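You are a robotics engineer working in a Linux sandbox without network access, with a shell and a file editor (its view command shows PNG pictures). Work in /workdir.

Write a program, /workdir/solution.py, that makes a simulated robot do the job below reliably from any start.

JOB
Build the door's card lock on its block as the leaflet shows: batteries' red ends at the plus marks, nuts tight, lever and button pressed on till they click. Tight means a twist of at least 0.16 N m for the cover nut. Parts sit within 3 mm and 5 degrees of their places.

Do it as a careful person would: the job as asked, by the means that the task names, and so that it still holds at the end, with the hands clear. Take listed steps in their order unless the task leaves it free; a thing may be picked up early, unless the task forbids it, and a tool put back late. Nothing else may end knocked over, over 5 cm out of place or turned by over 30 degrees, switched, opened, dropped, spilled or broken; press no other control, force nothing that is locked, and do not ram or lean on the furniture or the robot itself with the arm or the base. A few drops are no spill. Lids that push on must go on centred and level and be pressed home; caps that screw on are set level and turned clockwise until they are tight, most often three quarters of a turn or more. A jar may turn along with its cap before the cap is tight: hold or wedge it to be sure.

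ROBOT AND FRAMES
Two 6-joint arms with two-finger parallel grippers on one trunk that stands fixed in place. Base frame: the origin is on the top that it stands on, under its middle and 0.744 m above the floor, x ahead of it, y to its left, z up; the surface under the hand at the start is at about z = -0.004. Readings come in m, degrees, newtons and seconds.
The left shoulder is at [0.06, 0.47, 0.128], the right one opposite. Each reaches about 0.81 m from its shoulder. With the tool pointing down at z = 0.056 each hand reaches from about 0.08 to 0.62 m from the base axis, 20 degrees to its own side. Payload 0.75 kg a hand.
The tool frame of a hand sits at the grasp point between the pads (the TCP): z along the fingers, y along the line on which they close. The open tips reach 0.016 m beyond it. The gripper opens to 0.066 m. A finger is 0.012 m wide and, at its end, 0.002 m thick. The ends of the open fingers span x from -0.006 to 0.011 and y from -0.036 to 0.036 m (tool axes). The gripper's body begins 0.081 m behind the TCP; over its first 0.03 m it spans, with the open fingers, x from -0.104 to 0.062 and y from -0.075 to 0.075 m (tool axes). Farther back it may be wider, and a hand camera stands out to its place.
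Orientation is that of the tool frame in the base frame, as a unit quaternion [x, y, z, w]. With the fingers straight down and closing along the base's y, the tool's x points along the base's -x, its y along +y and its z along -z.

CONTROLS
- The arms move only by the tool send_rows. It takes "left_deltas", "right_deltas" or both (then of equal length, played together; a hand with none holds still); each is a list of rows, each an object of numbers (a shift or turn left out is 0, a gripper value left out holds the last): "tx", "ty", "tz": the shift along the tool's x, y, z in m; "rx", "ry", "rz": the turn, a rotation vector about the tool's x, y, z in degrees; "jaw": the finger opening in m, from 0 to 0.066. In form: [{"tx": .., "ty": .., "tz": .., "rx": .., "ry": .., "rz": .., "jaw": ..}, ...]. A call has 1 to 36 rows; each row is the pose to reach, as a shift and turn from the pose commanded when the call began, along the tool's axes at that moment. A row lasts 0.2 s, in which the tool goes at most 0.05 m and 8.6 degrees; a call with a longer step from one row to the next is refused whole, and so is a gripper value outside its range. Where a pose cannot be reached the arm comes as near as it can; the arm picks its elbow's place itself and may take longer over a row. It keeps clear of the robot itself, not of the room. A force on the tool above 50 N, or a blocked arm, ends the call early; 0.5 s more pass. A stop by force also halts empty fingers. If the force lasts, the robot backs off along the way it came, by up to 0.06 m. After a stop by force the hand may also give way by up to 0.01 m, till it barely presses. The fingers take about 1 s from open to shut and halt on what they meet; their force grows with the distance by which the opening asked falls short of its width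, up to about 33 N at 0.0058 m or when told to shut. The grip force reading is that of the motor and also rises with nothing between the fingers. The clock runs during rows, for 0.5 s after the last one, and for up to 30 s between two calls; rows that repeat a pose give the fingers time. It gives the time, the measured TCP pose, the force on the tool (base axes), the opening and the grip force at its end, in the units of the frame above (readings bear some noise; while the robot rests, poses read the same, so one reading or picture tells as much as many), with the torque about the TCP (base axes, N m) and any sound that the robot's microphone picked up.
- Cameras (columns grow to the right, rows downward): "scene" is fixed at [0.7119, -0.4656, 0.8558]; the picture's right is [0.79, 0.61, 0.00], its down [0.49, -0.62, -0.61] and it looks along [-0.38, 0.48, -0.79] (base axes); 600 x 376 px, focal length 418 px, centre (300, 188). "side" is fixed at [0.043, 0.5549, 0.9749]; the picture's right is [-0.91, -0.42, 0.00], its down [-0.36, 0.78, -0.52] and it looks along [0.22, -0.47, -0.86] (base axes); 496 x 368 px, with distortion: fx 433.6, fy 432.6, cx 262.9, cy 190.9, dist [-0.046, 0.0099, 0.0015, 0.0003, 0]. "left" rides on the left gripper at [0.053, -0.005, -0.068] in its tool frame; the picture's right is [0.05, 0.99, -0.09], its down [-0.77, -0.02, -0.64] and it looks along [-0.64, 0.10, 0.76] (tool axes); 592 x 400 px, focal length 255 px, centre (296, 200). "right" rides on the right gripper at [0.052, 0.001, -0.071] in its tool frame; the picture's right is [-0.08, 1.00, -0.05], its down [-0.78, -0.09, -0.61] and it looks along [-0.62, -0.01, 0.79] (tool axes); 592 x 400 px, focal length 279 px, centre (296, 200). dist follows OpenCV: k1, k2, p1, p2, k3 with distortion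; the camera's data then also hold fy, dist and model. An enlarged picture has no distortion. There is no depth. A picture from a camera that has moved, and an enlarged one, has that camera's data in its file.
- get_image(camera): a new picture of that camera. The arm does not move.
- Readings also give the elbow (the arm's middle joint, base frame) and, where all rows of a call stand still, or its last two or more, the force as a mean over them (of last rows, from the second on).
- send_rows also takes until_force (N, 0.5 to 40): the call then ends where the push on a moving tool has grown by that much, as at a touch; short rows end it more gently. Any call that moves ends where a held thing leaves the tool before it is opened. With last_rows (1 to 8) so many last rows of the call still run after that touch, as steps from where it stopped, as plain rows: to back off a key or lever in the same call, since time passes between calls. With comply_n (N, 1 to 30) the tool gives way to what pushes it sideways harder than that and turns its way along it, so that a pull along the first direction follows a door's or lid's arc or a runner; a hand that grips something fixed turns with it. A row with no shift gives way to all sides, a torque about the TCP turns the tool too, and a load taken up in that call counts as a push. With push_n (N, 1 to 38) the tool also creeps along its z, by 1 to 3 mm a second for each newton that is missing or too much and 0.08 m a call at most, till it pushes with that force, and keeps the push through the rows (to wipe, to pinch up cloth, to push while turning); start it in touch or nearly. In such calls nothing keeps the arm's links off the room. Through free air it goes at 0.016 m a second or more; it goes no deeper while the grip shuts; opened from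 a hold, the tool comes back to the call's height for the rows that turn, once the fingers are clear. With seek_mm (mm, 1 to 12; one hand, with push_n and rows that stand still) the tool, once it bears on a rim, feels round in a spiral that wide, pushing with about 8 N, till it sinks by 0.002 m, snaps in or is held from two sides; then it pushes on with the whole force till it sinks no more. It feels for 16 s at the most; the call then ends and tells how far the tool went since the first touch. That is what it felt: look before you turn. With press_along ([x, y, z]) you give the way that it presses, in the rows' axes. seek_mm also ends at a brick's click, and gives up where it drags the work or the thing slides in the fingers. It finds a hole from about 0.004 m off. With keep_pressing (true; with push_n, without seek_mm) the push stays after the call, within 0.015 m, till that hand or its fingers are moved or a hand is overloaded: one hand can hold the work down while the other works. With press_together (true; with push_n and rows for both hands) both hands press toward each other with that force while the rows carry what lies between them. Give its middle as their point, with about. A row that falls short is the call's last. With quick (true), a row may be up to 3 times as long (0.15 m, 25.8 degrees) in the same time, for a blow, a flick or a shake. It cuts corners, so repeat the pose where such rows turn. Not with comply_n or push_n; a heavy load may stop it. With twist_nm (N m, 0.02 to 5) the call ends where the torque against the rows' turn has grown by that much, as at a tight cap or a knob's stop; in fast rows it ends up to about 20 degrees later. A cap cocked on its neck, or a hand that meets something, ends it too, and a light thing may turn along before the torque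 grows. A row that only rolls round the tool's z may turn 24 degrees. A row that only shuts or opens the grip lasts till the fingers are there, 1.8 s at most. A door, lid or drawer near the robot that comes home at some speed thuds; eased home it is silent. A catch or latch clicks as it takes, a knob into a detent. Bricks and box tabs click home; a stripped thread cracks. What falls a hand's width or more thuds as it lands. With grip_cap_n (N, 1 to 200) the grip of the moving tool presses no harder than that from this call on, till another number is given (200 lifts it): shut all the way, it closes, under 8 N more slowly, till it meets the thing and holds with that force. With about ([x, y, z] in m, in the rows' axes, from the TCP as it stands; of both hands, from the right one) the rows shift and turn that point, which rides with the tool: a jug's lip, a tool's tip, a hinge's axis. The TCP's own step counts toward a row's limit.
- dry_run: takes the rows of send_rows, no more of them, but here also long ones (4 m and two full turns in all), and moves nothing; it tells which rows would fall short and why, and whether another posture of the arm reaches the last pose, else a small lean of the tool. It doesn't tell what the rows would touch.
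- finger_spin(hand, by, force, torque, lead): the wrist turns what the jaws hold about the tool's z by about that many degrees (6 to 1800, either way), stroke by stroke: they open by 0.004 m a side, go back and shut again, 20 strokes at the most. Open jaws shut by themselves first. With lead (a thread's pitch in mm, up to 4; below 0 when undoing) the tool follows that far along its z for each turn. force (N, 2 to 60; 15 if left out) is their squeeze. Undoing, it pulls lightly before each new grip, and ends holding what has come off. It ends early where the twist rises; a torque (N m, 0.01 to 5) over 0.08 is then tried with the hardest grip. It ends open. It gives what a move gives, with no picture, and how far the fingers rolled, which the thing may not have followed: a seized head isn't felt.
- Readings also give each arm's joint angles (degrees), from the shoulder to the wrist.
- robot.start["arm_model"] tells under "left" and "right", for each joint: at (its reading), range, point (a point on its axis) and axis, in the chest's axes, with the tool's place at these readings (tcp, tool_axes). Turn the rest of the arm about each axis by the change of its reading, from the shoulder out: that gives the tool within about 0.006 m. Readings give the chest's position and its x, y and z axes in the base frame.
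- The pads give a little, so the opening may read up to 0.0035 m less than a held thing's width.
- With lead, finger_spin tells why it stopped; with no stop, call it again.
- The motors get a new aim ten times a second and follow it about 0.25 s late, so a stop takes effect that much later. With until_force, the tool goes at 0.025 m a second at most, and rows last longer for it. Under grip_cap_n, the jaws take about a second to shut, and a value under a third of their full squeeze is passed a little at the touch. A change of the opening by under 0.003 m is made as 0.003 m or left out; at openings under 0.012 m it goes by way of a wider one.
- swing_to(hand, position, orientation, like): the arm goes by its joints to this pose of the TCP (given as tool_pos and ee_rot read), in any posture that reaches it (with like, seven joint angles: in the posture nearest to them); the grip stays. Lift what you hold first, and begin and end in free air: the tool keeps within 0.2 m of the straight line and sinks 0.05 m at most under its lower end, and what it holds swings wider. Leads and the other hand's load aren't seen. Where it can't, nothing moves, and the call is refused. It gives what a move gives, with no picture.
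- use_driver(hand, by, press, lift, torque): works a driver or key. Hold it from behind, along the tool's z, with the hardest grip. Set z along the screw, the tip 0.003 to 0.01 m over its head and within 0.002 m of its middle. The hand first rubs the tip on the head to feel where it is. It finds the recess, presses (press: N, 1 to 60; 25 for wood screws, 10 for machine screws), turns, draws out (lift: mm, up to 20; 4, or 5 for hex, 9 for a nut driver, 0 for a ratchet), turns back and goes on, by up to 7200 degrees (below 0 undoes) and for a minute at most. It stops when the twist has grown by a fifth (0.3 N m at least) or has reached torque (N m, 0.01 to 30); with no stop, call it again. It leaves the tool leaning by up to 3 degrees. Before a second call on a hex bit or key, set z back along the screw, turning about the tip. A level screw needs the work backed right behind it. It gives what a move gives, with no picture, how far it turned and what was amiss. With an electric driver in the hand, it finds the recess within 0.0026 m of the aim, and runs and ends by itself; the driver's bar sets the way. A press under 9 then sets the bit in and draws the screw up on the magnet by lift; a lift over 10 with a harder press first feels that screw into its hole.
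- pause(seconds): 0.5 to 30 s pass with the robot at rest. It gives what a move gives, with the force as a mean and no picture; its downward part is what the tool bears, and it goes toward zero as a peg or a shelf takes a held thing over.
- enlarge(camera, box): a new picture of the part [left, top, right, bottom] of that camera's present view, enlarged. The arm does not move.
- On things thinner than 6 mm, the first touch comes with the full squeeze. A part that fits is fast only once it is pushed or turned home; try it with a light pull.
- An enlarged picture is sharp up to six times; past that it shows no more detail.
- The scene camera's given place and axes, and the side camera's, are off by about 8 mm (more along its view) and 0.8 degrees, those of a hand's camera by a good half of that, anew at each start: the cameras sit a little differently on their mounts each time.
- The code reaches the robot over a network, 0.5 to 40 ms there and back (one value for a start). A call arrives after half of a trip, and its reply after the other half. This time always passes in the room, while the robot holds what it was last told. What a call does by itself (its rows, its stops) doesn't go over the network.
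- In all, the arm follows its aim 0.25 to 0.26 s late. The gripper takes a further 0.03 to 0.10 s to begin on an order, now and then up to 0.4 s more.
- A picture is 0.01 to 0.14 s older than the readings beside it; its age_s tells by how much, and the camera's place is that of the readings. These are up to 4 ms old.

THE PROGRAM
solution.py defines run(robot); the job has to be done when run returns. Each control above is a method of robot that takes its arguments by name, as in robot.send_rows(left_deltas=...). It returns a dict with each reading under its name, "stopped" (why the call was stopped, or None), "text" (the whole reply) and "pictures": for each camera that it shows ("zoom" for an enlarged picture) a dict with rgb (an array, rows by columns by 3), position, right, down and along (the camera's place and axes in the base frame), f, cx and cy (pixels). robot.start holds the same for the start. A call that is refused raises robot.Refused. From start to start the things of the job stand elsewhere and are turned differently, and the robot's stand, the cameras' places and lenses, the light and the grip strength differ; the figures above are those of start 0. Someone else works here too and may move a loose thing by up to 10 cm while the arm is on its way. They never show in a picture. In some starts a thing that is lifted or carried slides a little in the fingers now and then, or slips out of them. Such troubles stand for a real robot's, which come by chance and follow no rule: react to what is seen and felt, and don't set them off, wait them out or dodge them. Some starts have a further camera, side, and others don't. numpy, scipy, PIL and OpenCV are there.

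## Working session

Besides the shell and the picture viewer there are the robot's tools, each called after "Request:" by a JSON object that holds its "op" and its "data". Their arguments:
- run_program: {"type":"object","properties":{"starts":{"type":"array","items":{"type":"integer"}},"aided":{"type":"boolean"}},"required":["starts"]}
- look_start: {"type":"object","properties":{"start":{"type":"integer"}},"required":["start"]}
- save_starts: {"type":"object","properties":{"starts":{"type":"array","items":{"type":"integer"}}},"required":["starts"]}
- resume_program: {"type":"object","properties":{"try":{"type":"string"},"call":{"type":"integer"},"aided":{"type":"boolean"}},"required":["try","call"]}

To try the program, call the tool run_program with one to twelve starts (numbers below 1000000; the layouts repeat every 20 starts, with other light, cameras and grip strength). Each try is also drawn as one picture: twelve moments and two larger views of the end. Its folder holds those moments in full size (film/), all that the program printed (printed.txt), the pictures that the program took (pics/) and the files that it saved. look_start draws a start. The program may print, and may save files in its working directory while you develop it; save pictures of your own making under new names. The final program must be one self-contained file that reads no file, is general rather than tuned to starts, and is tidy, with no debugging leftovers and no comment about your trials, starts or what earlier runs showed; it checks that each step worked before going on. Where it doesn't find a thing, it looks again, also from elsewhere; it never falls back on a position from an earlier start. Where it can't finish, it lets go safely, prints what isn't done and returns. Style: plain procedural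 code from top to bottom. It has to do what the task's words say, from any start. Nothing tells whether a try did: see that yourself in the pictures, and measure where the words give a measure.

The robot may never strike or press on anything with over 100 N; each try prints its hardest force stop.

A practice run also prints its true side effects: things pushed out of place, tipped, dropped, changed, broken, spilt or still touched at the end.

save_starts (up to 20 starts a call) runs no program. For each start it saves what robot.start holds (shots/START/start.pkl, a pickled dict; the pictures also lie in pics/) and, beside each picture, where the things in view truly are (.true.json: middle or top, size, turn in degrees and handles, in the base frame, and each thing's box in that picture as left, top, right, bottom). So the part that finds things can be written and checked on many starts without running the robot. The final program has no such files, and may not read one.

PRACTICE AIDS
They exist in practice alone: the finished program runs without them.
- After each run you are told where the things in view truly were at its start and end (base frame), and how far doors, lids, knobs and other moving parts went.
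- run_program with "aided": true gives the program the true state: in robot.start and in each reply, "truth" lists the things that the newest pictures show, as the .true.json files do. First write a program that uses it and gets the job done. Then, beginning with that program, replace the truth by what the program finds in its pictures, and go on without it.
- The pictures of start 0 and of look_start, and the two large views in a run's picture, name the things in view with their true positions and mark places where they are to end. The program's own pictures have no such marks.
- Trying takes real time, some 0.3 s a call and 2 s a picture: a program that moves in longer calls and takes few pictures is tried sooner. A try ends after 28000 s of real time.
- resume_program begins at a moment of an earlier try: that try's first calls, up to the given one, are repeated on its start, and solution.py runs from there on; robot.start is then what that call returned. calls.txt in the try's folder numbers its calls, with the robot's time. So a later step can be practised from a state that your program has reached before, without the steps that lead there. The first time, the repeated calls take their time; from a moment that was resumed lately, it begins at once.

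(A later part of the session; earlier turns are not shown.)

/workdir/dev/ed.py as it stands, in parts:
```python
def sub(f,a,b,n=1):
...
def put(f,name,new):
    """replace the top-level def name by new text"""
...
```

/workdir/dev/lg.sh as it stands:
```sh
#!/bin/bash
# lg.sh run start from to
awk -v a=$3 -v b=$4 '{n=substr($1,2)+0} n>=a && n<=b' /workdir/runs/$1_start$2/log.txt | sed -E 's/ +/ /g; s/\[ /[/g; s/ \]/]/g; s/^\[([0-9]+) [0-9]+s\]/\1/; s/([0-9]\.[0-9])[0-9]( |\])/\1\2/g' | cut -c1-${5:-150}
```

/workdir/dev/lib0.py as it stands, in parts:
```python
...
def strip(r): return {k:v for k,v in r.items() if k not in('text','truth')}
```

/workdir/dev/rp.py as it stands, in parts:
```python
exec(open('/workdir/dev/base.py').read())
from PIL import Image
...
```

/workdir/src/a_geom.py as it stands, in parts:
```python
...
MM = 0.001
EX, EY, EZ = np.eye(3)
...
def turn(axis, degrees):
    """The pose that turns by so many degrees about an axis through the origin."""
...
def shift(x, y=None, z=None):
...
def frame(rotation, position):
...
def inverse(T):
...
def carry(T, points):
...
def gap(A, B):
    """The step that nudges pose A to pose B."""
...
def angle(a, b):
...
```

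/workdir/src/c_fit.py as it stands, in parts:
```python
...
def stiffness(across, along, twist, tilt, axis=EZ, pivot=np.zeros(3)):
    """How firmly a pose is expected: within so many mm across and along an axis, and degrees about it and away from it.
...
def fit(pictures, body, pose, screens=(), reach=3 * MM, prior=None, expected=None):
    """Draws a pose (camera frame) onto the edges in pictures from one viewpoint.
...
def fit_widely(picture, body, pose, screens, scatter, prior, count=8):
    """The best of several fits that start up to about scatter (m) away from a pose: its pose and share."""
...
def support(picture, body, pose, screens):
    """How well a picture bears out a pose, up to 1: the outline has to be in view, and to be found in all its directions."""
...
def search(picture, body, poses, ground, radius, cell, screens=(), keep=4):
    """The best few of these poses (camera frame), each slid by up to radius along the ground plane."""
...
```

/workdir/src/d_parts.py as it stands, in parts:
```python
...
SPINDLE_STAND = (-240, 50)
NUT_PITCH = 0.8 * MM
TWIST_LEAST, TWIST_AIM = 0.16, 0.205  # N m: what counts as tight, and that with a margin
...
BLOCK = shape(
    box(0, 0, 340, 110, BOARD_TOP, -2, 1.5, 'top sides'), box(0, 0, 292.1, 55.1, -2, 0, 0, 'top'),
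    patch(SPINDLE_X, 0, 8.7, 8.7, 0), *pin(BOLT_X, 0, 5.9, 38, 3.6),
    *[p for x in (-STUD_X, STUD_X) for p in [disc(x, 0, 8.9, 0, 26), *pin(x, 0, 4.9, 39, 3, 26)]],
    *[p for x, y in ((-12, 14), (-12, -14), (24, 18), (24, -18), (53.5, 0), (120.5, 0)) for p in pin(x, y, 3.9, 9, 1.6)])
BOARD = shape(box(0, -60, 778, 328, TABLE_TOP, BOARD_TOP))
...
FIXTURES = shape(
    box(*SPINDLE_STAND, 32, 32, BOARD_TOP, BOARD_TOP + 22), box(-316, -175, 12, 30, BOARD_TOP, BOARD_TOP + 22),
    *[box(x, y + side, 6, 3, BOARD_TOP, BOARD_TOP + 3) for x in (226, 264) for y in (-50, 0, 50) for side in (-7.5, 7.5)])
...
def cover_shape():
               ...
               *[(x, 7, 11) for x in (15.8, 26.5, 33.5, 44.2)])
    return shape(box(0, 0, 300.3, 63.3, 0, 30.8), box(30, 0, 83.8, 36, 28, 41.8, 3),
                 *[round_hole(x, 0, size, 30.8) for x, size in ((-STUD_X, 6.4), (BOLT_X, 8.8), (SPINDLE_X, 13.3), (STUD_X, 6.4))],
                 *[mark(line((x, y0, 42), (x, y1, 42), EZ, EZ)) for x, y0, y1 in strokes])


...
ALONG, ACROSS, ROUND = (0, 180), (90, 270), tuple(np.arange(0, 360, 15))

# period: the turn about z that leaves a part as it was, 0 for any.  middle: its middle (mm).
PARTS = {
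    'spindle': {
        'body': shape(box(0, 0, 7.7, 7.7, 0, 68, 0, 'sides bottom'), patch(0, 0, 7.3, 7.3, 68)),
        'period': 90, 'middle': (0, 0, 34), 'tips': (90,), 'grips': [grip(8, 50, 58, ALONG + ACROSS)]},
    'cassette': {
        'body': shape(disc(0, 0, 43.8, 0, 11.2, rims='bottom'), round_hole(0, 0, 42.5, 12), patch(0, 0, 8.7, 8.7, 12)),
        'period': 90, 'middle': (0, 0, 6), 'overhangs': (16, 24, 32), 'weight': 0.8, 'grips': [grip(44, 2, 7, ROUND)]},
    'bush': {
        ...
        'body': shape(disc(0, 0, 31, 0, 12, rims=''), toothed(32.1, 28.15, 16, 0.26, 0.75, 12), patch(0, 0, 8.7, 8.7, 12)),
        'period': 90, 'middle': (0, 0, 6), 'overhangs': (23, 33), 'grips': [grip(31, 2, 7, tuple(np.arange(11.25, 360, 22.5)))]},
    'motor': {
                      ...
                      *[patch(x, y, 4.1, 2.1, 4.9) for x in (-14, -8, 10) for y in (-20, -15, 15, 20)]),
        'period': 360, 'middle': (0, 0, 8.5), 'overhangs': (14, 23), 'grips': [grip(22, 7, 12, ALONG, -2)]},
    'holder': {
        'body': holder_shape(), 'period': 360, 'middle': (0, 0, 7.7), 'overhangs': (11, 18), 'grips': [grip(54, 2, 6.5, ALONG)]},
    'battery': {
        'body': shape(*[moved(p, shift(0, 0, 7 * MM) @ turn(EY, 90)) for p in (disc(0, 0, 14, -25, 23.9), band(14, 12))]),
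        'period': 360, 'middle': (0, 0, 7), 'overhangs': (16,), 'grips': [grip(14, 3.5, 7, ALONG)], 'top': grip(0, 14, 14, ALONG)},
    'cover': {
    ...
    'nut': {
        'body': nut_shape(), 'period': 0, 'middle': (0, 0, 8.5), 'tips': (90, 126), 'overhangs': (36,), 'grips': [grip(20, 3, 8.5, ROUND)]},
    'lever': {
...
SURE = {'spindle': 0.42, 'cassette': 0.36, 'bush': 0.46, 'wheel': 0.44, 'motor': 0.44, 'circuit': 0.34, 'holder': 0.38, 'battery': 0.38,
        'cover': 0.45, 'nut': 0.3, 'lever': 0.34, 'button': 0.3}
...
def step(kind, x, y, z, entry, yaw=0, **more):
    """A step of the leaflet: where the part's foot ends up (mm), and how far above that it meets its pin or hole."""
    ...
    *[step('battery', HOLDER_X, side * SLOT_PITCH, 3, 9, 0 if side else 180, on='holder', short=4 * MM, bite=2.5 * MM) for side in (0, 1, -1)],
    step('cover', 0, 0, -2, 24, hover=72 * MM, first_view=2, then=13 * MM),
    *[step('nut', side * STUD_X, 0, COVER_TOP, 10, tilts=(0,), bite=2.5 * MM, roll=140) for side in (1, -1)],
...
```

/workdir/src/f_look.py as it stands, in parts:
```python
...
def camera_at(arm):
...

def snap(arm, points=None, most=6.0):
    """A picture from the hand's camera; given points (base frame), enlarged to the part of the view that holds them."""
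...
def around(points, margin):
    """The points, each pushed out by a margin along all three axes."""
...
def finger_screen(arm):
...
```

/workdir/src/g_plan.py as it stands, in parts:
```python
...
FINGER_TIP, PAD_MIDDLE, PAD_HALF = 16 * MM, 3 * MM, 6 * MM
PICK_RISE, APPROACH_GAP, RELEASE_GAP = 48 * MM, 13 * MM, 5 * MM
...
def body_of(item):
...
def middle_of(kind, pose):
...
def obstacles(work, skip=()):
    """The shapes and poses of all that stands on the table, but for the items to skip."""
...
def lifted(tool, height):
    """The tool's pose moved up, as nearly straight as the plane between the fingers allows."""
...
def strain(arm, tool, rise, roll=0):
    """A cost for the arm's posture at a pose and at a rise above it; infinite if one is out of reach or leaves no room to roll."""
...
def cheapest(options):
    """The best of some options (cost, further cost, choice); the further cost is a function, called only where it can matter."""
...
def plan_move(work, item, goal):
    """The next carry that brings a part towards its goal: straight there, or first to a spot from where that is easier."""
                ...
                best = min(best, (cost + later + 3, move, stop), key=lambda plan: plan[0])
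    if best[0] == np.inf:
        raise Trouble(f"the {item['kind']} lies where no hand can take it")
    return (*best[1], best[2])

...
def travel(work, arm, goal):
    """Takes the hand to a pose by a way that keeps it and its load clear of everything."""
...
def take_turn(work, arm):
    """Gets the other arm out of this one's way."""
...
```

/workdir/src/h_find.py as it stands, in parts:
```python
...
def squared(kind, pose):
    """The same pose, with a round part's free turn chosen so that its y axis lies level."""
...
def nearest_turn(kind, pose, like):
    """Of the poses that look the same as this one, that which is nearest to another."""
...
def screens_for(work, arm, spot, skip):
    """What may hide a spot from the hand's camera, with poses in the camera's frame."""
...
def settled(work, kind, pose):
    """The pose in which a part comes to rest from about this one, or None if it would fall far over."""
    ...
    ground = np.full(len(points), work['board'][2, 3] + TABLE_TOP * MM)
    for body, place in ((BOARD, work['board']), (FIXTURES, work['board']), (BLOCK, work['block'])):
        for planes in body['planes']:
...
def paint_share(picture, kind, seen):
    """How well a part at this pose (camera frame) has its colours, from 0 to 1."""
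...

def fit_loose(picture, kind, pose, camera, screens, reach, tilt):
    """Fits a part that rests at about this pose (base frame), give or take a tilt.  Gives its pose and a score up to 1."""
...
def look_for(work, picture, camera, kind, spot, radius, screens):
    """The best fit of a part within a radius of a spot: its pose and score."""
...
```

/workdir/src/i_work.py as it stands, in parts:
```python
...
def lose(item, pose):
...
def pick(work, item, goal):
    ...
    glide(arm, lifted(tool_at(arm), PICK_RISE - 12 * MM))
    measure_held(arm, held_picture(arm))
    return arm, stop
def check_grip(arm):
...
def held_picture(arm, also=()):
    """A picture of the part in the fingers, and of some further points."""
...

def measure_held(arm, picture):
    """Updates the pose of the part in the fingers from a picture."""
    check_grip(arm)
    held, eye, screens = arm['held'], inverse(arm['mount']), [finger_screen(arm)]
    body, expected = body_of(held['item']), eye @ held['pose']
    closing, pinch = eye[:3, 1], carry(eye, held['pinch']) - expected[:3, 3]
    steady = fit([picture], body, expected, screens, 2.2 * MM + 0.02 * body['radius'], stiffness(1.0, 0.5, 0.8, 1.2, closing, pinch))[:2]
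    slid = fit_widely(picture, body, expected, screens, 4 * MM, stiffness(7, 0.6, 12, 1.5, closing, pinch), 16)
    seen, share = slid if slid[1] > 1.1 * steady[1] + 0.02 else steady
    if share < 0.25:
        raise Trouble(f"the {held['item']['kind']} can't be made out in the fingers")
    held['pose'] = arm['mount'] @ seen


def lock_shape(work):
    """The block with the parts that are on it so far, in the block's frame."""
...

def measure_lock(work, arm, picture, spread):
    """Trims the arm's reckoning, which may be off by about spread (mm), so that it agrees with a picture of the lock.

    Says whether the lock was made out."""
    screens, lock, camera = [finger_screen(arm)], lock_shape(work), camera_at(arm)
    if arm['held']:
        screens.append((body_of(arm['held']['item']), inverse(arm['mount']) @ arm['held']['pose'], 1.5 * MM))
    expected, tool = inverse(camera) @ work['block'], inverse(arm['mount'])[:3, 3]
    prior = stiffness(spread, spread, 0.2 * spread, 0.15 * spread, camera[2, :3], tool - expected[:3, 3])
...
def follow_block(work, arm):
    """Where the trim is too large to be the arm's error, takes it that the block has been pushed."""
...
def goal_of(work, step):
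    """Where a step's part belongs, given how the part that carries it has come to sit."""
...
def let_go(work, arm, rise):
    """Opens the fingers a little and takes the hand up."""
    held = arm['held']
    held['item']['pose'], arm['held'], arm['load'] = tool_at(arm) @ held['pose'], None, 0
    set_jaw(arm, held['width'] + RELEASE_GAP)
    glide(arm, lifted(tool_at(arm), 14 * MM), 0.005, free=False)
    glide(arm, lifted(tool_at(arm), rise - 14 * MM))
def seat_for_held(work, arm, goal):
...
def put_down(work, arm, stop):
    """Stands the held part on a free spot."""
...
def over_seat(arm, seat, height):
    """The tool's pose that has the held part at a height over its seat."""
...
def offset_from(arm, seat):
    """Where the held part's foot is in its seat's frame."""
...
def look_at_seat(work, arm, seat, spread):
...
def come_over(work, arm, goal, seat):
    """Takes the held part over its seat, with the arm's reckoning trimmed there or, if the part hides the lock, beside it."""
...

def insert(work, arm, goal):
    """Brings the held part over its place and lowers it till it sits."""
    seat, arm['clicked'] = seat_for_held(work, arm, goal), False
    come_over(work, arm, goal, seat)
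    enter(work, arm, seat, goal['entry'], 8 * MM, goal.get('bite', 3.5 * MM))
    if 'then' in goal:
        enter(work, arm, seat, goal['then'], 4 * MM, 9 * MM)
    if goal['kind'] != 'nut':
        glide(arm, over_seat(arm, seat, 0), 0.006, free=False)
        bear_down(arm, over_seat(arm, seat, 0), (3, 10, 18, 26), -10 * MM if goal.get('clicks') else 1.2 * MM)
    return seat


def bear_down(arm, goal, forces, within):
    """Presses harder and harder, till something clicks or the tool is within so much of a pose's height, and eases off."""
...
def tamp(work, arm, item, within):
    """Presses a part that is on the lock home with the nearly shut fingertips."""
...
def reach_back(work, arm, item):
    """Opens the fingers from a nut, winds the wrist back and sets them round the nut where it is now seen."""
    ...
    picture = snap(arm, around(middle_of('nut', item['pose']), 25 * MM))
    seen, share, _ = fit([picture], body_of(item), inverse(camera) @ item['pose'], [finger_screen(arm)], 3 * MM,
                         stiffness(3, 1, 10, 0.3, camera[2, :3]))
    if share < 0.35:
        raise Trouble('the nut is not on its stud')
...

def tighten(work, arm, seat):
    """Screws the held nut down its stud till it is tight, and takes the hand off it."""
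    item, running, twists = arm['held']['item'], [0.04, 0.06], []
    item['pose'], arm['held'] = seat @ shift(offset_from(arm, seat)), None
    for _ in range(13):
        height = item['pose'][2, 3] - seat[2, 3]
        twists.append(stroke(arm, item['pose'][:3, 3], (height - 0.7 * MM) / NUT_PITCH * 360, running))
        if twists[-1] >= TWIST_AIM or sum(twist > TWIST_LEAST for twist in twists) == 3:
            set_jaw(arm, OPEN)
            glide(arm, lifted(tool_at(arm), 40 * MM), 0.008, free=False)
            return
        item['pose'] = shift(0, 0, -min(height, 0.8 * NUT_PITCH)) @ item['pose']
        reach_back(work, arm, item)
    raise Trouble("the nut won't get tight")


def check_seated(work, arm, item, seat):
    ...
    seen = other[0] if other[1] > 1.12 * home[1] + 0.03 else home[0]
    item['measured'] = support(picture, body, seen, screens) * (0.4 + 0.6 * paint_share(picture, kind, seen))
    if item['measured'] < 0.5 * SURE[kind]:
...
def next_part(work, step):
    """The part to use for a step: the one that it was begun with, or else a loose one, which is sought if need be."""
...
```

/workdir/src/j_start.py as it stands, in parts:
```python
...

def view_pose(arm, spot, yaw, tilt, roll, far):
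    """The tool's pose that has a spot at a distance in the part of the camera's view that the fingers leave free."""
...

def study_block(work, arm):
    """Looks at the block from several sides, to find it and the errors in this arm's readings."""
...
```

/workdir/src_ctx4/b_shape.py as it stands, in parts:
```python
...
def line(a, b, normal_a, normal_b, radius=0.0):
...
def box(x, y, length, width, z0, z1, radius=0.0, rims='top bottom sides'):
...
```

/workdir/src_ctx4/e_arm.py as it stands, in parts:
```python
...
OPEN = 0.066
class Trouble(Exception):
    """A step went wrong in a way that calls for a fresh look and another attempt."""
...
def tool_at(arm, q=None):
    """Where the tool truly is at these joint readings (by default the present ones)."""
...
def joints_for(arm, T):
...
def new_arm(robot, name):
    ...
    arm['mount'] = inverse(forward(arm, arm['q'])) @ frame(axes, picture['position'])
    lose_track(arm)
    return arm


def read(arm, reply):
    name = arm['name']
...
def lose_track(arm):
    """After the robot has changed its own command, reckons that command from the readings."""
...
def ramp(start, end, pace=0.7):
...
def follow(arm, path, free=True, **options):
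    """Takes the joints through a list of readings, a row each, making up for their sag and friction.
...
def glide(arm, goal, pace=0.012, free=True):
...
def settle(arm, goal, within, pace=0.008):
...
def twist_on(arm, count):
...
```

```bash
cd /workdir; grep -l finger_spin runs/*/calls.txt | head; grep -l seek_mm runs/*/calls.txt | head
```

```text
(no output)
```

```bash
cd /workdir && bash dev/lg.sh 032 62 400 900 190 | grep -v "glide\|relax" | sed -n '/STEP 11/,$p' | cut -c1-130 | grep -v "held share\|lock share\|measure\|travel" | head -70
```

```text
471 STEP 11 nut cpu 60
471 plan nut right w 20.0 tilt 0 direct q [36. 0. 133. 0. 45. 42.] cpu 0.0
478 feel err [-0.5 0.1 -1.3 0.1 0.4 -0.0] F [1. 0.8 -6.9] z 34.2
487 feel err [-0.0 -0.1 0.5 -0.0 -0.0 -0.2] F [1.2 0.3 2.6] z 103.3
489 stroke end q6 159 nut in tool [3.2 0.6 18.0] open 18.7 F [-5.4 -3.7 -3.8] []
494 nut share 0.7 [136.0 -0.2 32.1]
497 stroke end q6 158 nut in tool [2.6 0.1 18.3] open 17.8 F [5.1 2.8 -1.4] []
503 nut share 0.7 [136.2 -0.2 31.3]
506 stroke end q6 157 nut in tool [3.0 0.3 20.0] open 18.4 F [4.1 3.9 -1.2] []
512 nut share 0.4 [136.0 -0.0 31.2]
515 stroke end q6 157 nut in tool [2.8 0.4 20.4] open 18.5 F [6.5 4.5 -1.2] []
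520 nut share 0.6 [136.0 -0.2 30.0]
534 twist 0.065 q6 120.0 [408.5 -194.6 100.6] open 18.5 F [4.2 2.8 -2.7]
538 stroke end q6 163 nut in tool [3.2 0.3 20.1] open 18.5 F [5.7 3.2 -1.4] [0.0 0.0 0.0 -0.0 0.0 -0. 0.0 0.0 0.1 0.0 0.0 0.0 -0.]
544 nut share 0.7 [136.0 -0.0 29.2]
574 stroke end q6 163 nut in tool [2.4 0.3 19.6] open 18.7 F [10. 7.1 -0.6] [0.0 -0.0 0.0 0.0 0.0 -0.0 0. -0. 0.0 0.0 0. 0.0 0.0 0
579 nut share 0.7 [135.9 -0.2 28.4]
609 stroke end q6 164 nut in tool [2.8 0.2 20.0] open 18.7 F [6.6 4.9 -1.8] [0.0 0.0 -0. 0.0 0.0 0.0 0.0 0.0 0.0 0.0 -0.0 0.0 0.0 
614 nut share 0.7 [135.8 -0.1 27.6]
625 twist 0.082 q6 -91.9 [406.1 -190.1 99.] open 18.4 F [-7.3 -7.2 0.6]
629 twist 0.149 q6 -82.4 [406.5 -189.6 99.1] open 18.4 F [-5.4 -4.8 0.]
633 twist 0.196 q6 -76.6 [406.6 -189.2 99.0] open 18.4 F [-5.2 -4.5 0.3]
637 twist 0.215 q6 -74.2 [406.7 -189.1 99.0] open 18.2 F [-5.2 -4.5 0.4]
641 twist 0.213 q6 -71.6 [406.9 -189.0 98.9] open 18.5 F [-3.1 -2.4 1.5]
645 twist 0.190 q6 -69.0 [407.1 -189. 99.] open 18.5 F [-8. -7.6 0.1]
649 twist 0.206 q6 -66.0 [407.3 -189.0 98.9] open 18.7 F [0.7 0.5 3.5]
653 twist 0.179 q6 -63.2 [407.4 -189.2 98.9] open 18.7 F [1.9 0.6 2.6]
657 twist 0.181 q6 -59.3 [407.4 -189.2 98.8] open 18.9 F [1.3 1.1 4.2]
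657 stroke end q6 -59 nut in tool [2.4 -0.3 19.0] open 18.9 F [1.3 1.1 4.2] [0.0 0.0 0.0 0.0 0.0 0.0 0.1 0.1 0.2 0.2 0.2]
662 nut share 0.6 [135.7 -0.0 27.7]
667 twist 0.200 q6 -162.7 [405.6 -192.7 98.3] open 18.4 F [2. 1.3 -0.3]
671 twist 0.261 q6 -160.6 [405.6 -192.6 98.3] open 18.2 F [2.5 2.1 0.3]
673 feel err [-0.4 -0.5 -0.1 0.0 -0.0 -0.1] F [1.7 1. -4.4] z 138.1
674 SEATED nut share 0.65/0.7 score 0.6 off [0.4 -0.1 -0.2 0.1 -0.0 -0.] at [136.2 0.4 28.7 0.1 0.0 109.1] False
674 STEP 12 nut cpu 64
674 TROUBLE the nut lies where no hand can take it ['do_step', 'pick', 'plan_move']
676 feel err [-0.2 -0.0 0.2 0. -0. -0.1] F [2.3 0.7 -4.5] z 183.8
676 STEP 12 nut cpu 66
676 TROUBLE the nut lies where no hand can take it ['do_step', 'pick', 'plan_move']
676 STEP 12 nut cpu 68
676 TROUBLE the nut lies where no hand can take it ['do_step', 'pick', 'plan_move']
676 STEP 12 nut cpu 70
676 TROUBLE the nut lies where no hand can take it ['do_step', 'pick', 'plan_move']
677 END cpu 72
```

```bash
cd /workdir && grep -l "left the tool\|thud" runs/*/log.txt; for f in $(grep -l "left the tool" runs/*/log.txt); do echo == $f; grep -B4 -A2 "left the tool" $f | sed -E 's/ +/ /g' | cut -c1-260; done | head -70
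```

```text
runs/032_start60/log.txt
== runs/032_start60/log.txt
[93 195s] measure cassette True share 0.56 moved [-0.94 3.24 -1.65 -0.27 -1.89 -2.49] tilt 16.6 rest -0.5
[94 197s] glide err [ 0.29 -0.97 -0.9 -0.21 0.19 0.14] F [1.6 0.6 3.3] z 38.7
[95 197s] measure cassette True share 0.58 moved [-0.45 -0.16 -0.08 -0.01 -0. 0.21] tilt 16.6 rest -0.6
[96 199s] glide err [-0.41 -0.59 0.6 -0.25 0.03 0.05] F [ 2.4 -0.5 4.1] z 16.7
[98 203s] reply send_rows {} stopped in row 8 (left hand): the held thing left the tool; the commanded pose is now the measured one stopped in row 8 (left hand): the held thing left the tool; the commanded pose is now the measured one
[98 203s] feel err [ 1.16 0.24 2.43 0.15 -0.1 0.11] F [ 2.8 0.1 -0.1] z 29.9
[99 205s] glide err [-2.42 0. -6.13 -0.11 1.35 0.28] F [-0.2 -0.3 -5.5] z 59.8
--
[676 1210s] held share 0.36/0.69 open 18.6 moved [ 0.87 0.18 0.15 -0.46 5.72 1.58]
[676 1210s] lock share 0.02/0.03 trim [0. 0. 0. 0. 0. 0.]
[676 1210s] TROUBLE the lock can't be made out ['do_step', 'insert', 'come_over']
[677 1214s] feel err [-0.82 0.82 -0.87 0.03 0.24 -0.63] F [ 4.9 -8.3 -22.4] z 173.1
[678 1218s] reply send_rows {} stopped in row 14 (left hand): the held thing left the tool; the commanded pose is now the measured one stopped in row 14 (left hand): the held thing left the tool; the commanded pose is now the measured one
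[680 1222s] feel err [-0.66 2.69 8.2 -0.7 -0.54 0.4 ] F [ 0. -0.1 -4.1] z 149.2
[680 1222s] STEP 12 nut cpu 79
```

```bash
cd /workdir && grep -h "held share" runs/03[12]*/log.txt | python3 -c "
import sys,re,numpy as np
for l in sys.stdin:
    m=re.search(r'moved \[(.*)\]',l); v=np.array(m.group(1).split(),float)
    if np.linalg.norm(v[:3])>2.5 or np.linalg.norm(v[3:])>4: print(re.sub(' +',' ',l.strip()))
" | head -40; for s in 60 61 62 63 64 65; do grep -c "plan " runs/032_start$s/log.txt; tail -1 runs/032_start$s/log.txt; ls -l --time-style=full-iso runs/032_start$s/log.txt | cut -c30-; done
```

```text
[674 1208s] held share 0.38/0.70 open 18.6 moved [ 0.6 0.12 0.16 -0.35 3.65 -3.21]
[676 1210s] held share 0.36/0.69 open 18.6 moved [ 0.87 0.18 0.15 -0.46 5.72 1.58]
[72 144s] held share 0.58/0.77 open 6.7 moved [-3.02 -0.63 0.76 0.97 -2.41 0.53]
[590 1022s] held share 0.51/0.65 open 18.7 moved [-0.51 0.4 0.58 -3.61 -3.43 -0.83]
[94 176s] held share 0.57/0.77 open 6.8 moved [ 2.76 0. 0.1 -0.11 2.09 0.02]
[120 221s] held share 0.70/0.81 open 6.8 moved [-0.85 0.7 4.2 -0.79 1.21 -0.44]
[456 792s] held share 0.60/0.68 open 35.5 moved [ 3.06 0.06 0.41 -0.19 -0.39 -0.08]
[73 153s] held share 0.23/0.53 open 7.1 moved [-7.48 -0.85 1.99 0.44 -7.89 -0.45]
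[75 157s] held share 0.09/0.26 open 6.9 moved [-2.63 0.17 1.34 -0.49 -4.32 -0.52]
[77 159s] held share 0.35/0.45 open 6.9 moved [-3.62 -0.14 -1.21 0.13 -3.27 -0.05]
[87 176s] held share 0.55/0.78 open 6.9 moved [-5.92 0.07 -0.99 -0.04 -4.87 0.21]
[541 944s] held share 0.54/0.74 open 35.3 moved [-2.29 0.1 2.73 -0.1 -1.07 -0.07]
16
[716 1290s] END cpu 105
7 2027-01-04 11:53:00.583193436 +0000 runs/032_start60/log.txt
19
[738 1251s] END cpu 81
7 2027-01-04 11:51:05.053660763 +0000 runs/032_start61/log.txt
15
[677 1136s] END cpu 72
5 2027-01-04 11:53:28.745277049 +0000 runs/032_start62/log.txt
2
[117 249s] END cpu 43
 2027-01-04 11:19:37.583003759 +0000 runs/032_start63/log.txt
15
[596 1039s] END cpu 78
9 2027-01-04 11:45:39.934737545 +0000 runs/032_start64/log.txt
4
[256 403s] END cpu 33
1 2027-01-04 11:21:12.091565077 +0000 runs/032_start65/log.txt
```

```bash
cd /workdir && cp -r src src_ctx6 && cat > /tmp/e1.py <<'EOF'
import sys; sys.path.insert(0,'/workdir/dev')
from ed import sub, put
# parts
sub('d_parts.py',"box(0, 0, 300.3, 63.3, 0, 30.8), box(30, 0, 83.8, 36, 28, 41.8, 3)","box(0, 0, 300.3, 63.1, 0, 30.8), box(30, 0, 84.8, 35.9, 28, 41.5, 3)")
sub('d_parts.py',"line((x, y0, 42), (x, y1, 42), EZ, EZ)","line((x, y0, 41.4), (x, y1, 41.4), EZ, EZ)")
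sub('d_parts.py',"# period: the turn about z that leaves a part as it was, 0 for any.  middle: its middle (mm).",
"""# period: the turn about z that leaves a part as it was, 0 for any.  twins: further turns that leave it looking nearly so.
# middle: its middle (mm).  tips, overhangs: the tilts at which it can also rest, on the flat and over the board's edge.""")
sub('d_parts.py',"'period': 90, 'middle': (0, 0, 6), 'overhangs': (16, 24, 32)","'period': 90, 'twins': (22.5, 45, 67.5), 'middle': (0, 0, 6), 'overhangs': (16, 24, 32)")
sub('d_parts.py',"'period': 90, 'middle': (0, 0, 6), 'overhangs': (23, 33), 'grips'","'period': 90, 'twins': (22.5, 45, 67.5), 'middle': (0, 0, 6), 'overhangs': (23, 33),\n        'grips'")
sub('d_parts.py',"'period': 360, 'middle': (0, 0, 8.5)","'period': 360, 'twins': (180,), 'middle': (0, 0, 8.5)")
sub('d_parts.py',"'period': 360, 'middle': (0, 0, 7.7), 'overhangs': (11, 18), 'grips'","'period': 360, 'twins': (90, 180, 270), 'middle': (0, 0, 7.7), 'overhangs': (11, 18),\n        'grips'")
sub('d_parts.py',"'period': 360, 'middle': (0, 0, 7), 'overhangs': (16,), 'grips': [grip(14, 3.5, 7, ALONG)], 'top'","'period': 360, 'twins': (180,), 'middle': (0, 0, 7), 'overhangs': (16,), 'grips': [grip(14, 3.5, 7, ALONG)],\n        'top'")
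sub('d_parts.py',"'period': 0, 'middle': (0, 0, 8.5), 'tips': (90, 126), 'overhangs': (36,), 'grips'","'period': 0, 'twins': (5, 10), 'middle': (0, 0, 8.5), 'tips': (90, 126), 'overhangs': (36,),\n        'grips'")
sub('d_parts.py',"first_view=2, then=13 * MM)","first_view=2, then=13 * MM, play=1.7 * MM)")
# view_pose moves to f_look
put('j_start.py','view_pose','') if False else None
s=open('/workdir/src/j_start.py').read(); a=s.index('def view_pose'); b=s.index('def study_block'); vp=s[a:b]; open('/workdir/src/j_start.py','w').write(s[:a]+s[b:])
sub('f_look.py','def snap(arm',vp+'def snap(arm')
# arm
sub('e_arm.py',"""            lose_track(arm)
            break
""","""            lose_track(arm)
            if arm['held'] and 'left the tool' in reply['stopped']:
                raise Trouble(f"the {arm['held']['item']['kind']} slipped out of the fingers")
            break
""")
# find
sub('h_find.py',"for body, place in ((BOARD, work['board']), (FIXTURES, work['board']), (BLOCK, work['block'])):","for body, place in ((BOARD, work['board']), (BLOCK, work['block']), (FIXTURES, work['board']))[:2 if kind == 'spindle' else 3]:")
put('h_find.py','measure','''
def look_from_elsewhere(work, arm, spot):
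    """Moves the hand to where it sees a spot from near by, and from another side than now."""
    things, eye, options = obstacles(work), camera_at(arm)[:3, 3], []
    for pose in (view_pose(arm, spot, yaw, tilt, 0, 0.18) for yaw in range(0, 360, 30) for tilt in (-30, -15, 0)):
        if angle((pose @ arm['mount'])[:3, 3] - spot, eye - spot) > 15:
            effort = strain(arm, pose, 0) + np.abs(joints_for(arm, pose) - arm['q']).max() / 60
            options.append((effort, functools.partial(squeeze, lifted(pose, -12 * MM), OPEN, things), pose))
    pose = cheapest(options)[1]
    if pose is None:
        raise Trouble('there is no place to look from')
    take_turn(work, arm)
    arm['jaw'] = OPEN
    travel(work, arm, pose)


def measure(work, arm, item):
    """Looks at a loose part from where the hand is and updates its pose.  Says whether it is there."""
    kind, camera = item['kind'], camera_at(arm)
    spot = middle_of(kind, item['pose'])
    picture, screens = snap(arm, around(carry(item['pose'], body_of(item)['points']), 12 * MM)), screens_for(work, arm, spot, [item])
    fits = [fit_loose(picture, kind, item['pose'], camera, screens, 2.5 * MM, 3)]
    if fits[0][1] < 0.9 * item['measured'] or not item['measured']:
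        fits.append(look_for(work, picture, camera, kind, spot, 15 * MM, screens))
    pose = max(fits, key=lambda f: f[1])[0]
    fits += [fit_loose(picture, kind, pose @ turn(EZ, by), camera, screens, 2.5 * MM, 3) for by in PARTS[kind].get('twins', ())]
    pose, score = max(fits, key=lambda f: f[1])
    if score < 0.7 * SURE[kind]:
        return False
    at_rest = settled(work, kind, pose)
    if at_rest is not None:
        at_rest, rest_score = fit_loose(picture, kind, at_rest, camera, screens, 2.5 * MM, 0.15)
        pose = at_rest if rest_score > 0.8 * score else pose
    item['pose'], item['measured'] = squared(kind, nearest_turn(kind, pose, item['pose'])), score
    return True
''')
# work
put('i_work.py','pick','''
def take_hold(work, item, goal):
    """Grips a part with the hand and hold that suit its goal.  Gives that arm, and where it is to put the part."""
    kind = item['kind']
    for _ in range(4):
        before, plan = item['pose'], plan_move(work, item, goal)
        if plan:
            arm, grip, hold, stop = plan
            take_turn(work, arm)
            arm['jaw'] = min(grip['width'] + APPROACH_GAP, OPEN)
            travel(work, arm, lifted(before @ hold, PICK_RISE))
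        else:
            arm = work['arms']['left' if before[1, 3] > 0 else 'right']
            look_from_elsewhere(work, arm, middle_of(kind, before))
            item['measured'] = 0
        if not measure(work, arm, item):
            lose(item, before)
            raise Trouble(f'the {kind} is not where it was')
        if plan and (np.linalg.norm(gap(before @ hold, item['pose'] @ hold).reshape(2, 3), axis=1) < (10 * MM, np.radians(8))).all():
            break
    else:
        raise Trouble(f'no hand can take the {kind} as it lies')
    top = carry(item['pose'], body_of(item)['points'])[:, 2].max() - carry(item['pose'] @ hold, (0, 0, FINGER_TIP))[2]
    glide(arm, lifted(item['pose'] @ hold, top + 8 * MM))
    before = item['pose']
    if not measure(work, arm, item) or np.linalg.norm(gap(before @ hold, item['pose'] @ hold)[:3]) > 4 * MM:
        raise Trouble(f'the {kind} has moved')
    settle(arm, item['pose'] @ hold, 1.0 * MM, 0.006)
    set_jaw(arm, 0)
    in_hand, pinch = inverse(tool_at(arm)) @ item['pose'], carry(inverse(hold), grip['at'])
    in_hand = shift(0, -carry(in_hand, grip['at'])[1], 0) @ in_hand
    arm['held'] = {'item': item, 'pose': in_hand, 'pinch': pinch, 'width': grip['width']}
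    check_grip(arm)
    return arm, stop


def lift_off(work, arm):
    """Lifts the part that was just gripped, unless it is caught.  The spindle is first turned square with the hole of its stand."""
    item, careful = arm['held']['item'], 12 * MM
    if np.linalg.norm(carry(inverse(work['board']), item['pose'][:3, 3])[:2] / MM - SPINDLE_STAND) < 12:
        item['pose'] = nearest_turn(item['kind'], frame(work['board'][:3, :3], item['pose'][:3, 3]), item['pose'])
        glide(arm, item['pose'] @ inverse(arm['held']['pose']), free=False)
        careful = 24 * MM
    start, arm['load'] = tool_at(arm), PARTS[item['kind']].get('weight', 0)
    for height, pace in ((careful, 0.005), (PICK_RISE, 0.012)):
        if glide(arm, lifted(start, height), pace, free=height > careful)['stopped'] or arm['force'][2] < -14 - arm['load']:
            glide(arm, start, 0.005, free=False)
            raise Trouble(f"the {item['kind']} is caught")
    measure_held(arm, held_picture(arm))
''')
put('i_work.py','measure_held','''
def measure_held(arm, picture):
    """Updates the pose of the part in the fingers from a picture.  That it has swung or slid is believed only where that fits clearly better."""
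    check_grip(arm)
    held, eye, screens = arm['held'], inverse(arm['mount']), [finger_screen(arm)]
    body, expected = body_of(held['item']), eye @ held['pose']
    closing, pinch = eye[:3, 1], carry(eye, held['pinch']) - expected[:3, 3]
    seen, share, _ = fit([picture], body, expected, screens, 2.2 * MM + 0.02 * body['radius'], stiffness(0.7, 0.5, 0.8, 1.2, closing, pinch))
    for slide, count in ((0.7, 8), (7, 16)):
        other = fit_widely(picture, body, expected, screens, 4 * MM, stiffness(slide, 0.6, 12, 1.5, closing, pinch), count)
        seen, share = other if other[1] > 1.1 * share + 0.02 else (seen, share)
    if share < 0.25:
        raise Trouble(f"the {held['item']['kind']} can't be made out in the fingers")
    held['pose'] = arm['mount'] @ seen
''')
put('i_work.py','enter','''
def enter(work, arm, seat, entry, above, bite, play):
    """Lines the held part up by eye from above the height at which it meets a pin or hole, and lowers it past that height.

    Where it sits up, it is tried again, and then a little to each side."""
    closing = tool_at(arm)[:3, 1]
    for along, across in ((0, 0), (0, 0), (1, 0), (-1, 0), (0, 1), (0, -1), (2, 0), (-2, 0)):
        aim = shift(play * (along * np.cross(closing, EZ) + across * closing)) @ seat
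        glide(arm, over_seat(arm, aim, entry + above))
        look_at_seat(work, arm, seat, 0.6)
        for height in (0.6 * above, 0.3 * above):
            glide(arm, over_seat(arm, aim, entry + height), 0.004)
        glide(arm, over_seat(arm, aim, entry - bite - 3.5 * MM), 0.003, free=False)
        check_grip(arm)
        if offset_from(arm, seat)[2] < entry - bite:
            return
    raise Trouble(f"the {arm['held']['item']['kind']} won't go into its place")
''')
put('i_work.py','insert','''
def insert(work, arm, goal):
    """Brings the held part over its place and lowers it till it sits.  Gives the pose that it is to have."""
    seat, play, arm['clicked'] = seat_for_held(work, arm, goal), goal.get('play', 0.9 * MM), False
    come_over(work, arm, goal, seat)
    enter(work, arm, seat, goal['entry'], 8 * MM, goal.get('bite', 3.5 * MM), play)
    if 'then' in goal:
        enter(work, arm, seat, goal['then'], 4 * MM, 9 * MM, play)
    if goal['kind'] != 'nut':
        glide(arm, over_seat(arm, seat, 0), 0.006, free=False)
        forces = (3, 10, 18, 26) if 'top' in PARTS[goal['kind']] else (14, 22, 28)
        bear_down(arm, over_seat(arm, seat, 0), forces, -10 * MM if goal.get('clicks') else 1.2 * MM)
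    return seat
''')
put('i_work.py','stroke','''
def stroke(arm, centre, free_run, twist, running):
    """Grips a nut and turns it about its axis, as far as the wrist goes or till it is tight.  Gives the most twist that it took.

    The steps shorten as the degrees of free run are used up and as the twist grows.  running collects the readings while it runs easily."""
    set_jaw(arm, 0)
    start, end = shift(-centre) @ tool_at(arm), 161 - arm['sense'] * arm['q'][5]
    turned, most = 0, 0
    while turned < end - 2 and most < TWIST_AIM and arm['opening'] > 15 * MM:
        by = np.clip((free_run - turned) / 9, 18, 165) if twist < 0.06 else max((TWIST_AIM - twist) / 0.016, 3)
        angles = ramp(turned, min(turned + by, end), 7)
        poses = [shift(centre - EZ * NUT_PITCH * a / 360) @ turn(EZ, -a) @ start for a in angles]
        if follow(arm, [joints_for(arm, pose) for pose in poses], free=False)['stopped']:
            break
        turned, twist = angles[-1], twist_on(arm, 0) - np.median(running)
        if twist > 0.06:
            twist = twist_on(arm, 3) - np.median(running)
        if twist > 0.08:
            most, end = max(most, twist), min(end, turned + 22)
        else:
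            running.append(twist_on(arm, 0))
    return most
''')
sub('i_work.py','''    seen, share, _ = fit([picture], body_of(item), inverse(camera) @ item['pose'], [finger_screen(arm)], 3 * MM,
                         stiffness(3, 1, 10, 0.3, camera[2, :3]))
''','''    seen, share, _ = max((fit([picture], body_of(item), inverse(camera) @ item['pose'] @ turn(EZ, by), [finger_screen(arm)], 3 * MM,
                              stiffness(3, 1, 10, 0.3, camera[2, :3])) for by in (0, *PARTS['nut']['twins'])), key=lambda f: f[1])
''')
put('i_work.py','tighten','''
def tighten(work, arm, seat):
    """Screws the held nut down its stud till it is tight, and takes the hand off it."""
    item, running, twists = arm['held']['item'], [0.04, 0.05], [0]
    item['pose'], arm['held'] = seat @ shift(offset_from(arm, seat)), None
    for _ in range(15):
        height = item['pose'][2, 3] - seat[2, 3]
        twists.append(stroke(arm, item['pose'][:3, 3], height / NUT_PITCH * 360, twists[-1], running))
        if twists[-1] >= TWIST_AIM or sum(twist > TWIST_LEAST for twist in twists) == 3:
            set_jaw(arm, OPEN)
            glide(arm, lifted(tool_at(arm), 40 * MM), 0.008, free=False)
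            return
        item['pose'] = shift(0, 0, -np.clip(height, 0, 0.8 * NUT_PITCH)) @ item['pose']
        reach_back(work, arm, item)
    raise Trouble("the nut won't get tight")
''')
put('i_work.py','check_seated','''
def measure_seated(work, arm, item, seat, droops):
    """Looks at a part that was put into the lock at a seat (block frame).  Gives a score for the sighting, and its pose in that frame."""
    body = body_of(item)
    picture = snap(arm, around(carry(work['block'] @ seat, body['points']), 25 * MM))
    item['pose'] = work['block'] @ seat
    measure_lock(work, arm, picture, 1.5, item)
    follow_block(work, arm)
    camera, seat = camera_at(arm), work['block'] @ seat
    screens, eye, up = screens_for(work, arm, seat[:3, 3], [item]), inverse(camera), camera[2, :3]
    home = fit([picture], body, eye @ seat, screens, 2 * MM, stiffness(0.6, 0.4, 4, 0.7, up))[:2]
    amiss = [shift(0, 0, z * MM) for z in (2, 6, 10)] + [turn(EX, by) for by in droops]
    other = max((fit_widely(picture, body, eye @ seat @ off, screens, 2 * MM, stiffness(1.2, 3, 6, 4, up)) for off in amiss), key=lambda f: f[1])
    seen = other[0] if other[1] > 1.12 * home[1] + 0.03 else home[0]
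    return likeness(picture, item['kind'], seen, screens), squared(item['kind'], inverse(work['block']) @ camera @ seen)


def check_seated(work, arm, item, step, seat):
    """Books a part as fitted if it is seen to sit at a seat (block frame), at the latest from another side.  Gives how high over that it is."""
    kind, item['step'], best = item['kind'], None, (0, seat)
    slack = 2.5 if 'top' in PARTS[kind] else 1
    for again in (False, True):
        if again:
            look_from_elsewhere(work, arm, middle_of(kind, work['block'] @ seat))
        score, pose = measure_seated(work, arm, item, seat, step.get('droops', ()))
        off = gap(seat, nearest_turn(kind, pose, seat))
        sits = np.linalg.norm(off[:3] / (1, 1, slack)) < 2.6 * MM * slack ** 0.5 and np.linalg.norm(off[3:]) < np.radians(4.5 * slack)
        if sits and score > max(0.5 * SURE[kind], 0.8 * best[0]):
            item['pose'], item['step'] = work['block'] @ shift(0, 0, -off[2]) @ pose, step
            return off[2] + np.linalg.norm(off[3:5]) * 10 * MM
        best = max(best, (score, pose), key=lambda sighting: sighting[0])
    item['measured'], item['pose'] = best[0], work['block'] @ best[1]
    if item['measured'] < 0.5 * SURE[kind]:
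        lose(item, item['pose'])
    raise Trouble(f'the {kind} does not sit as it should')
''')
sub('i_work.py','''def measure_lock(work, arm, picture, spread):
    """Trims the arm's reckoning, which may be off by about spread (mm), so that it agrees with a picture of the lock.

    Says whether the lock was made out."""
    screens, lock, camera = [finger_screen(arm)], lock_shape(work), camera_at(arm)
    if arm['held']:
        screens.append((body_of(arm['held']['item']), inverse(arm['mount']) @ arm['held']['pose'], 1.5 * MM))
''','''def measure_lock(work, arm, picture, spread, loose=None):
    """Trims the arm's reckoning, which may be off by about spread (mm), so that it agrees with a picture of the lock.

    The held part or a loose one may hide some of it.  Says whether the lock was made out."""
    screens, lock, camera = [finger_screen(arm)], lock_shape(work), camera_at(arm)
    if arm['held']:
        screens.append((body_of(arm['held']['item']), inverse(arm['mount']) @ arm['held']['pose'], 1.5 * MM))
    if loose:
        screens.append((body_of(loose), inverse(camera) @ loose['pose'], 1.5 * MM))
''')
sub('h_find.py','''def fit_loose(''','''def likeness(picture, kind, seen, screens):
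    """A score up to 1 for how well a picture shows a part's edges and colours at this pose (camera frame)."""
    return support(picture, PARTS[kind]['body'], seen, screens) * (0.4 + 0.6 * paint_share(picture, kind, seen))


def fit_loose(''')
sub('h_find.py',"support(picture, body, seen, screens) * (0.4 + 0.6 * paint_share(picture, kind, seen))","likeness(picture, kind, seen, screens)")
put('i_work.py','do_step','''
def bring(work, item, goal):
    """Takes a part to its goal, by way of free spots if need be, and keeps hold of it.  Gives the arm and the part's due pose."""
    for _ in range(5):
        arm, stop = take_hold(work, item, goal)
        if item['kind'] == 'nut' and np.linalg.norm(item['pose'][:3, 3] - goal['pose'][:3, 3]) < 7 * MM:
            return arm, goal['pose']
        lift_off(work, arm)
        if stop is goal:
            return arm, insert(work, arm, goal)
        put_down(work, arm, stop)
    raise Trouble(f"the {item['kind']} can't be brought to its place")


def do_step(work, step):
    """Fits one part, and makes sure that it sits."""
    item = next_part(work, step)
    goal, item['step'] = goal_of(work, step), None
    arm, seat = bring(work, item, goal)
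    if step['kind'] == 'nut':
        tighten(work, arm, seat)
    else:
        let_go(work, arm, max(goal['hover'], 40 * MM))
    seat = inverse(work['block']) @ shift(0, 0, -step.get('short', 0)) @ seat
    for presses in range(4):
        height = check_seated(work, arm, item, step, seat)
        if arm['clicked'] if step.get('clicks') else step['kind'] != 'battery' or presses and height < 1.8 * MM:
            return
        tamp(work, arm, item, -5 * MM if step.get('clicks') or presses else 0.5 * MM)
    raise Trouble(f"the {item['kind']} won't go home")
''')
sub('i_work.py','''    held = arm['held']
    if held and arm['opening'] > 4 * MM and''','''    held = arm['held']
    if held:
        set_jaw(arm, 0)
    if held and arm['opening'] > 4 * MM and''')
sub('g_plan.py','''    if best[0] == np.inf:
        raise Trouble(f"the {item['kind']} lies where no hand can take it")
    return (*best[1], best[2])''','''    return (*best[1], best[2]) if best[0] < np.inf else None''')
EOF
python3 /tmp/e1.py && grep -h -A1 "PRESS" runs/032_start6[0124]/log.txt | grep PRESS | sed -E 's/ +/ /g' | cut -c1-110 | head -0; python3 dev/st.py runs/032_* | cut -c1-200 | head -60
```

```text
spindle 60: 1 -0.1@14 | 61: 4  | 61: 1 -1.4@7 | 62: 1 0.8@9 | 62: 2 -1.1@13 | 63: 4  | 64: 1 0.0@2 | 65: 1 0.9@13
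cassette 60: 2 -0.8@11 | 61: 1 -0.5@6 | 62: 1 -0.5@9 | 64: 1 -0.1@9 | 65: 1 -0.2@6
bush 60: 1 -0.0@8 | 61: 1 0.1@8 | 62: 2 -0.6@8 | 64: 1 0.2@3 | 65: 1 -0.1@6
wheel 60: 1 -2.3@7 | 61: 1 0.1@9 | 62: 4  | 62: 1 0.0@10 | 64: 1 0.9@12
motor 60: 1 0.2@11 | 61: 1 0.0@12 | 62: 1 0.4@12 | 64: 1 0.3@7
circuit 60: 1 -0.2@3 | 61: 1 -0.1@9 | 62: 1 0.3@12 | 64: 1 -0.0@9
holder 60: 1 -0.2@4 | 61: 1 -0.1@9 | 62: 1 -0.2@9 | 64: 1 -0.2@12
battery 60: 1 2.8@12 -0.2@16 | 60: 1 2.4@12 1.9@17 1.3@28 0.9@36 | 60: 1 1.6@7 -0.7@17 | 61: 1 0.4@7 | 61: 1 1.7@7 1.2@17 0.8@25 | 61: 1 -0.7@6 | 62: 1 1.9@8 -0.3@15 | 62: 1 1.8@6 1.3@21 1.1@29 | 62: 
cover 60: 3 -0.8@10 | 61: 2 -0.2@11 | 62: 2 0.8@10 | 64: 5  | 64: 5  | 64: 5  | 64: 5 
nut 60: 1  | 60: 1  | 61: 2  | 61: 1  | 62: 1 
```

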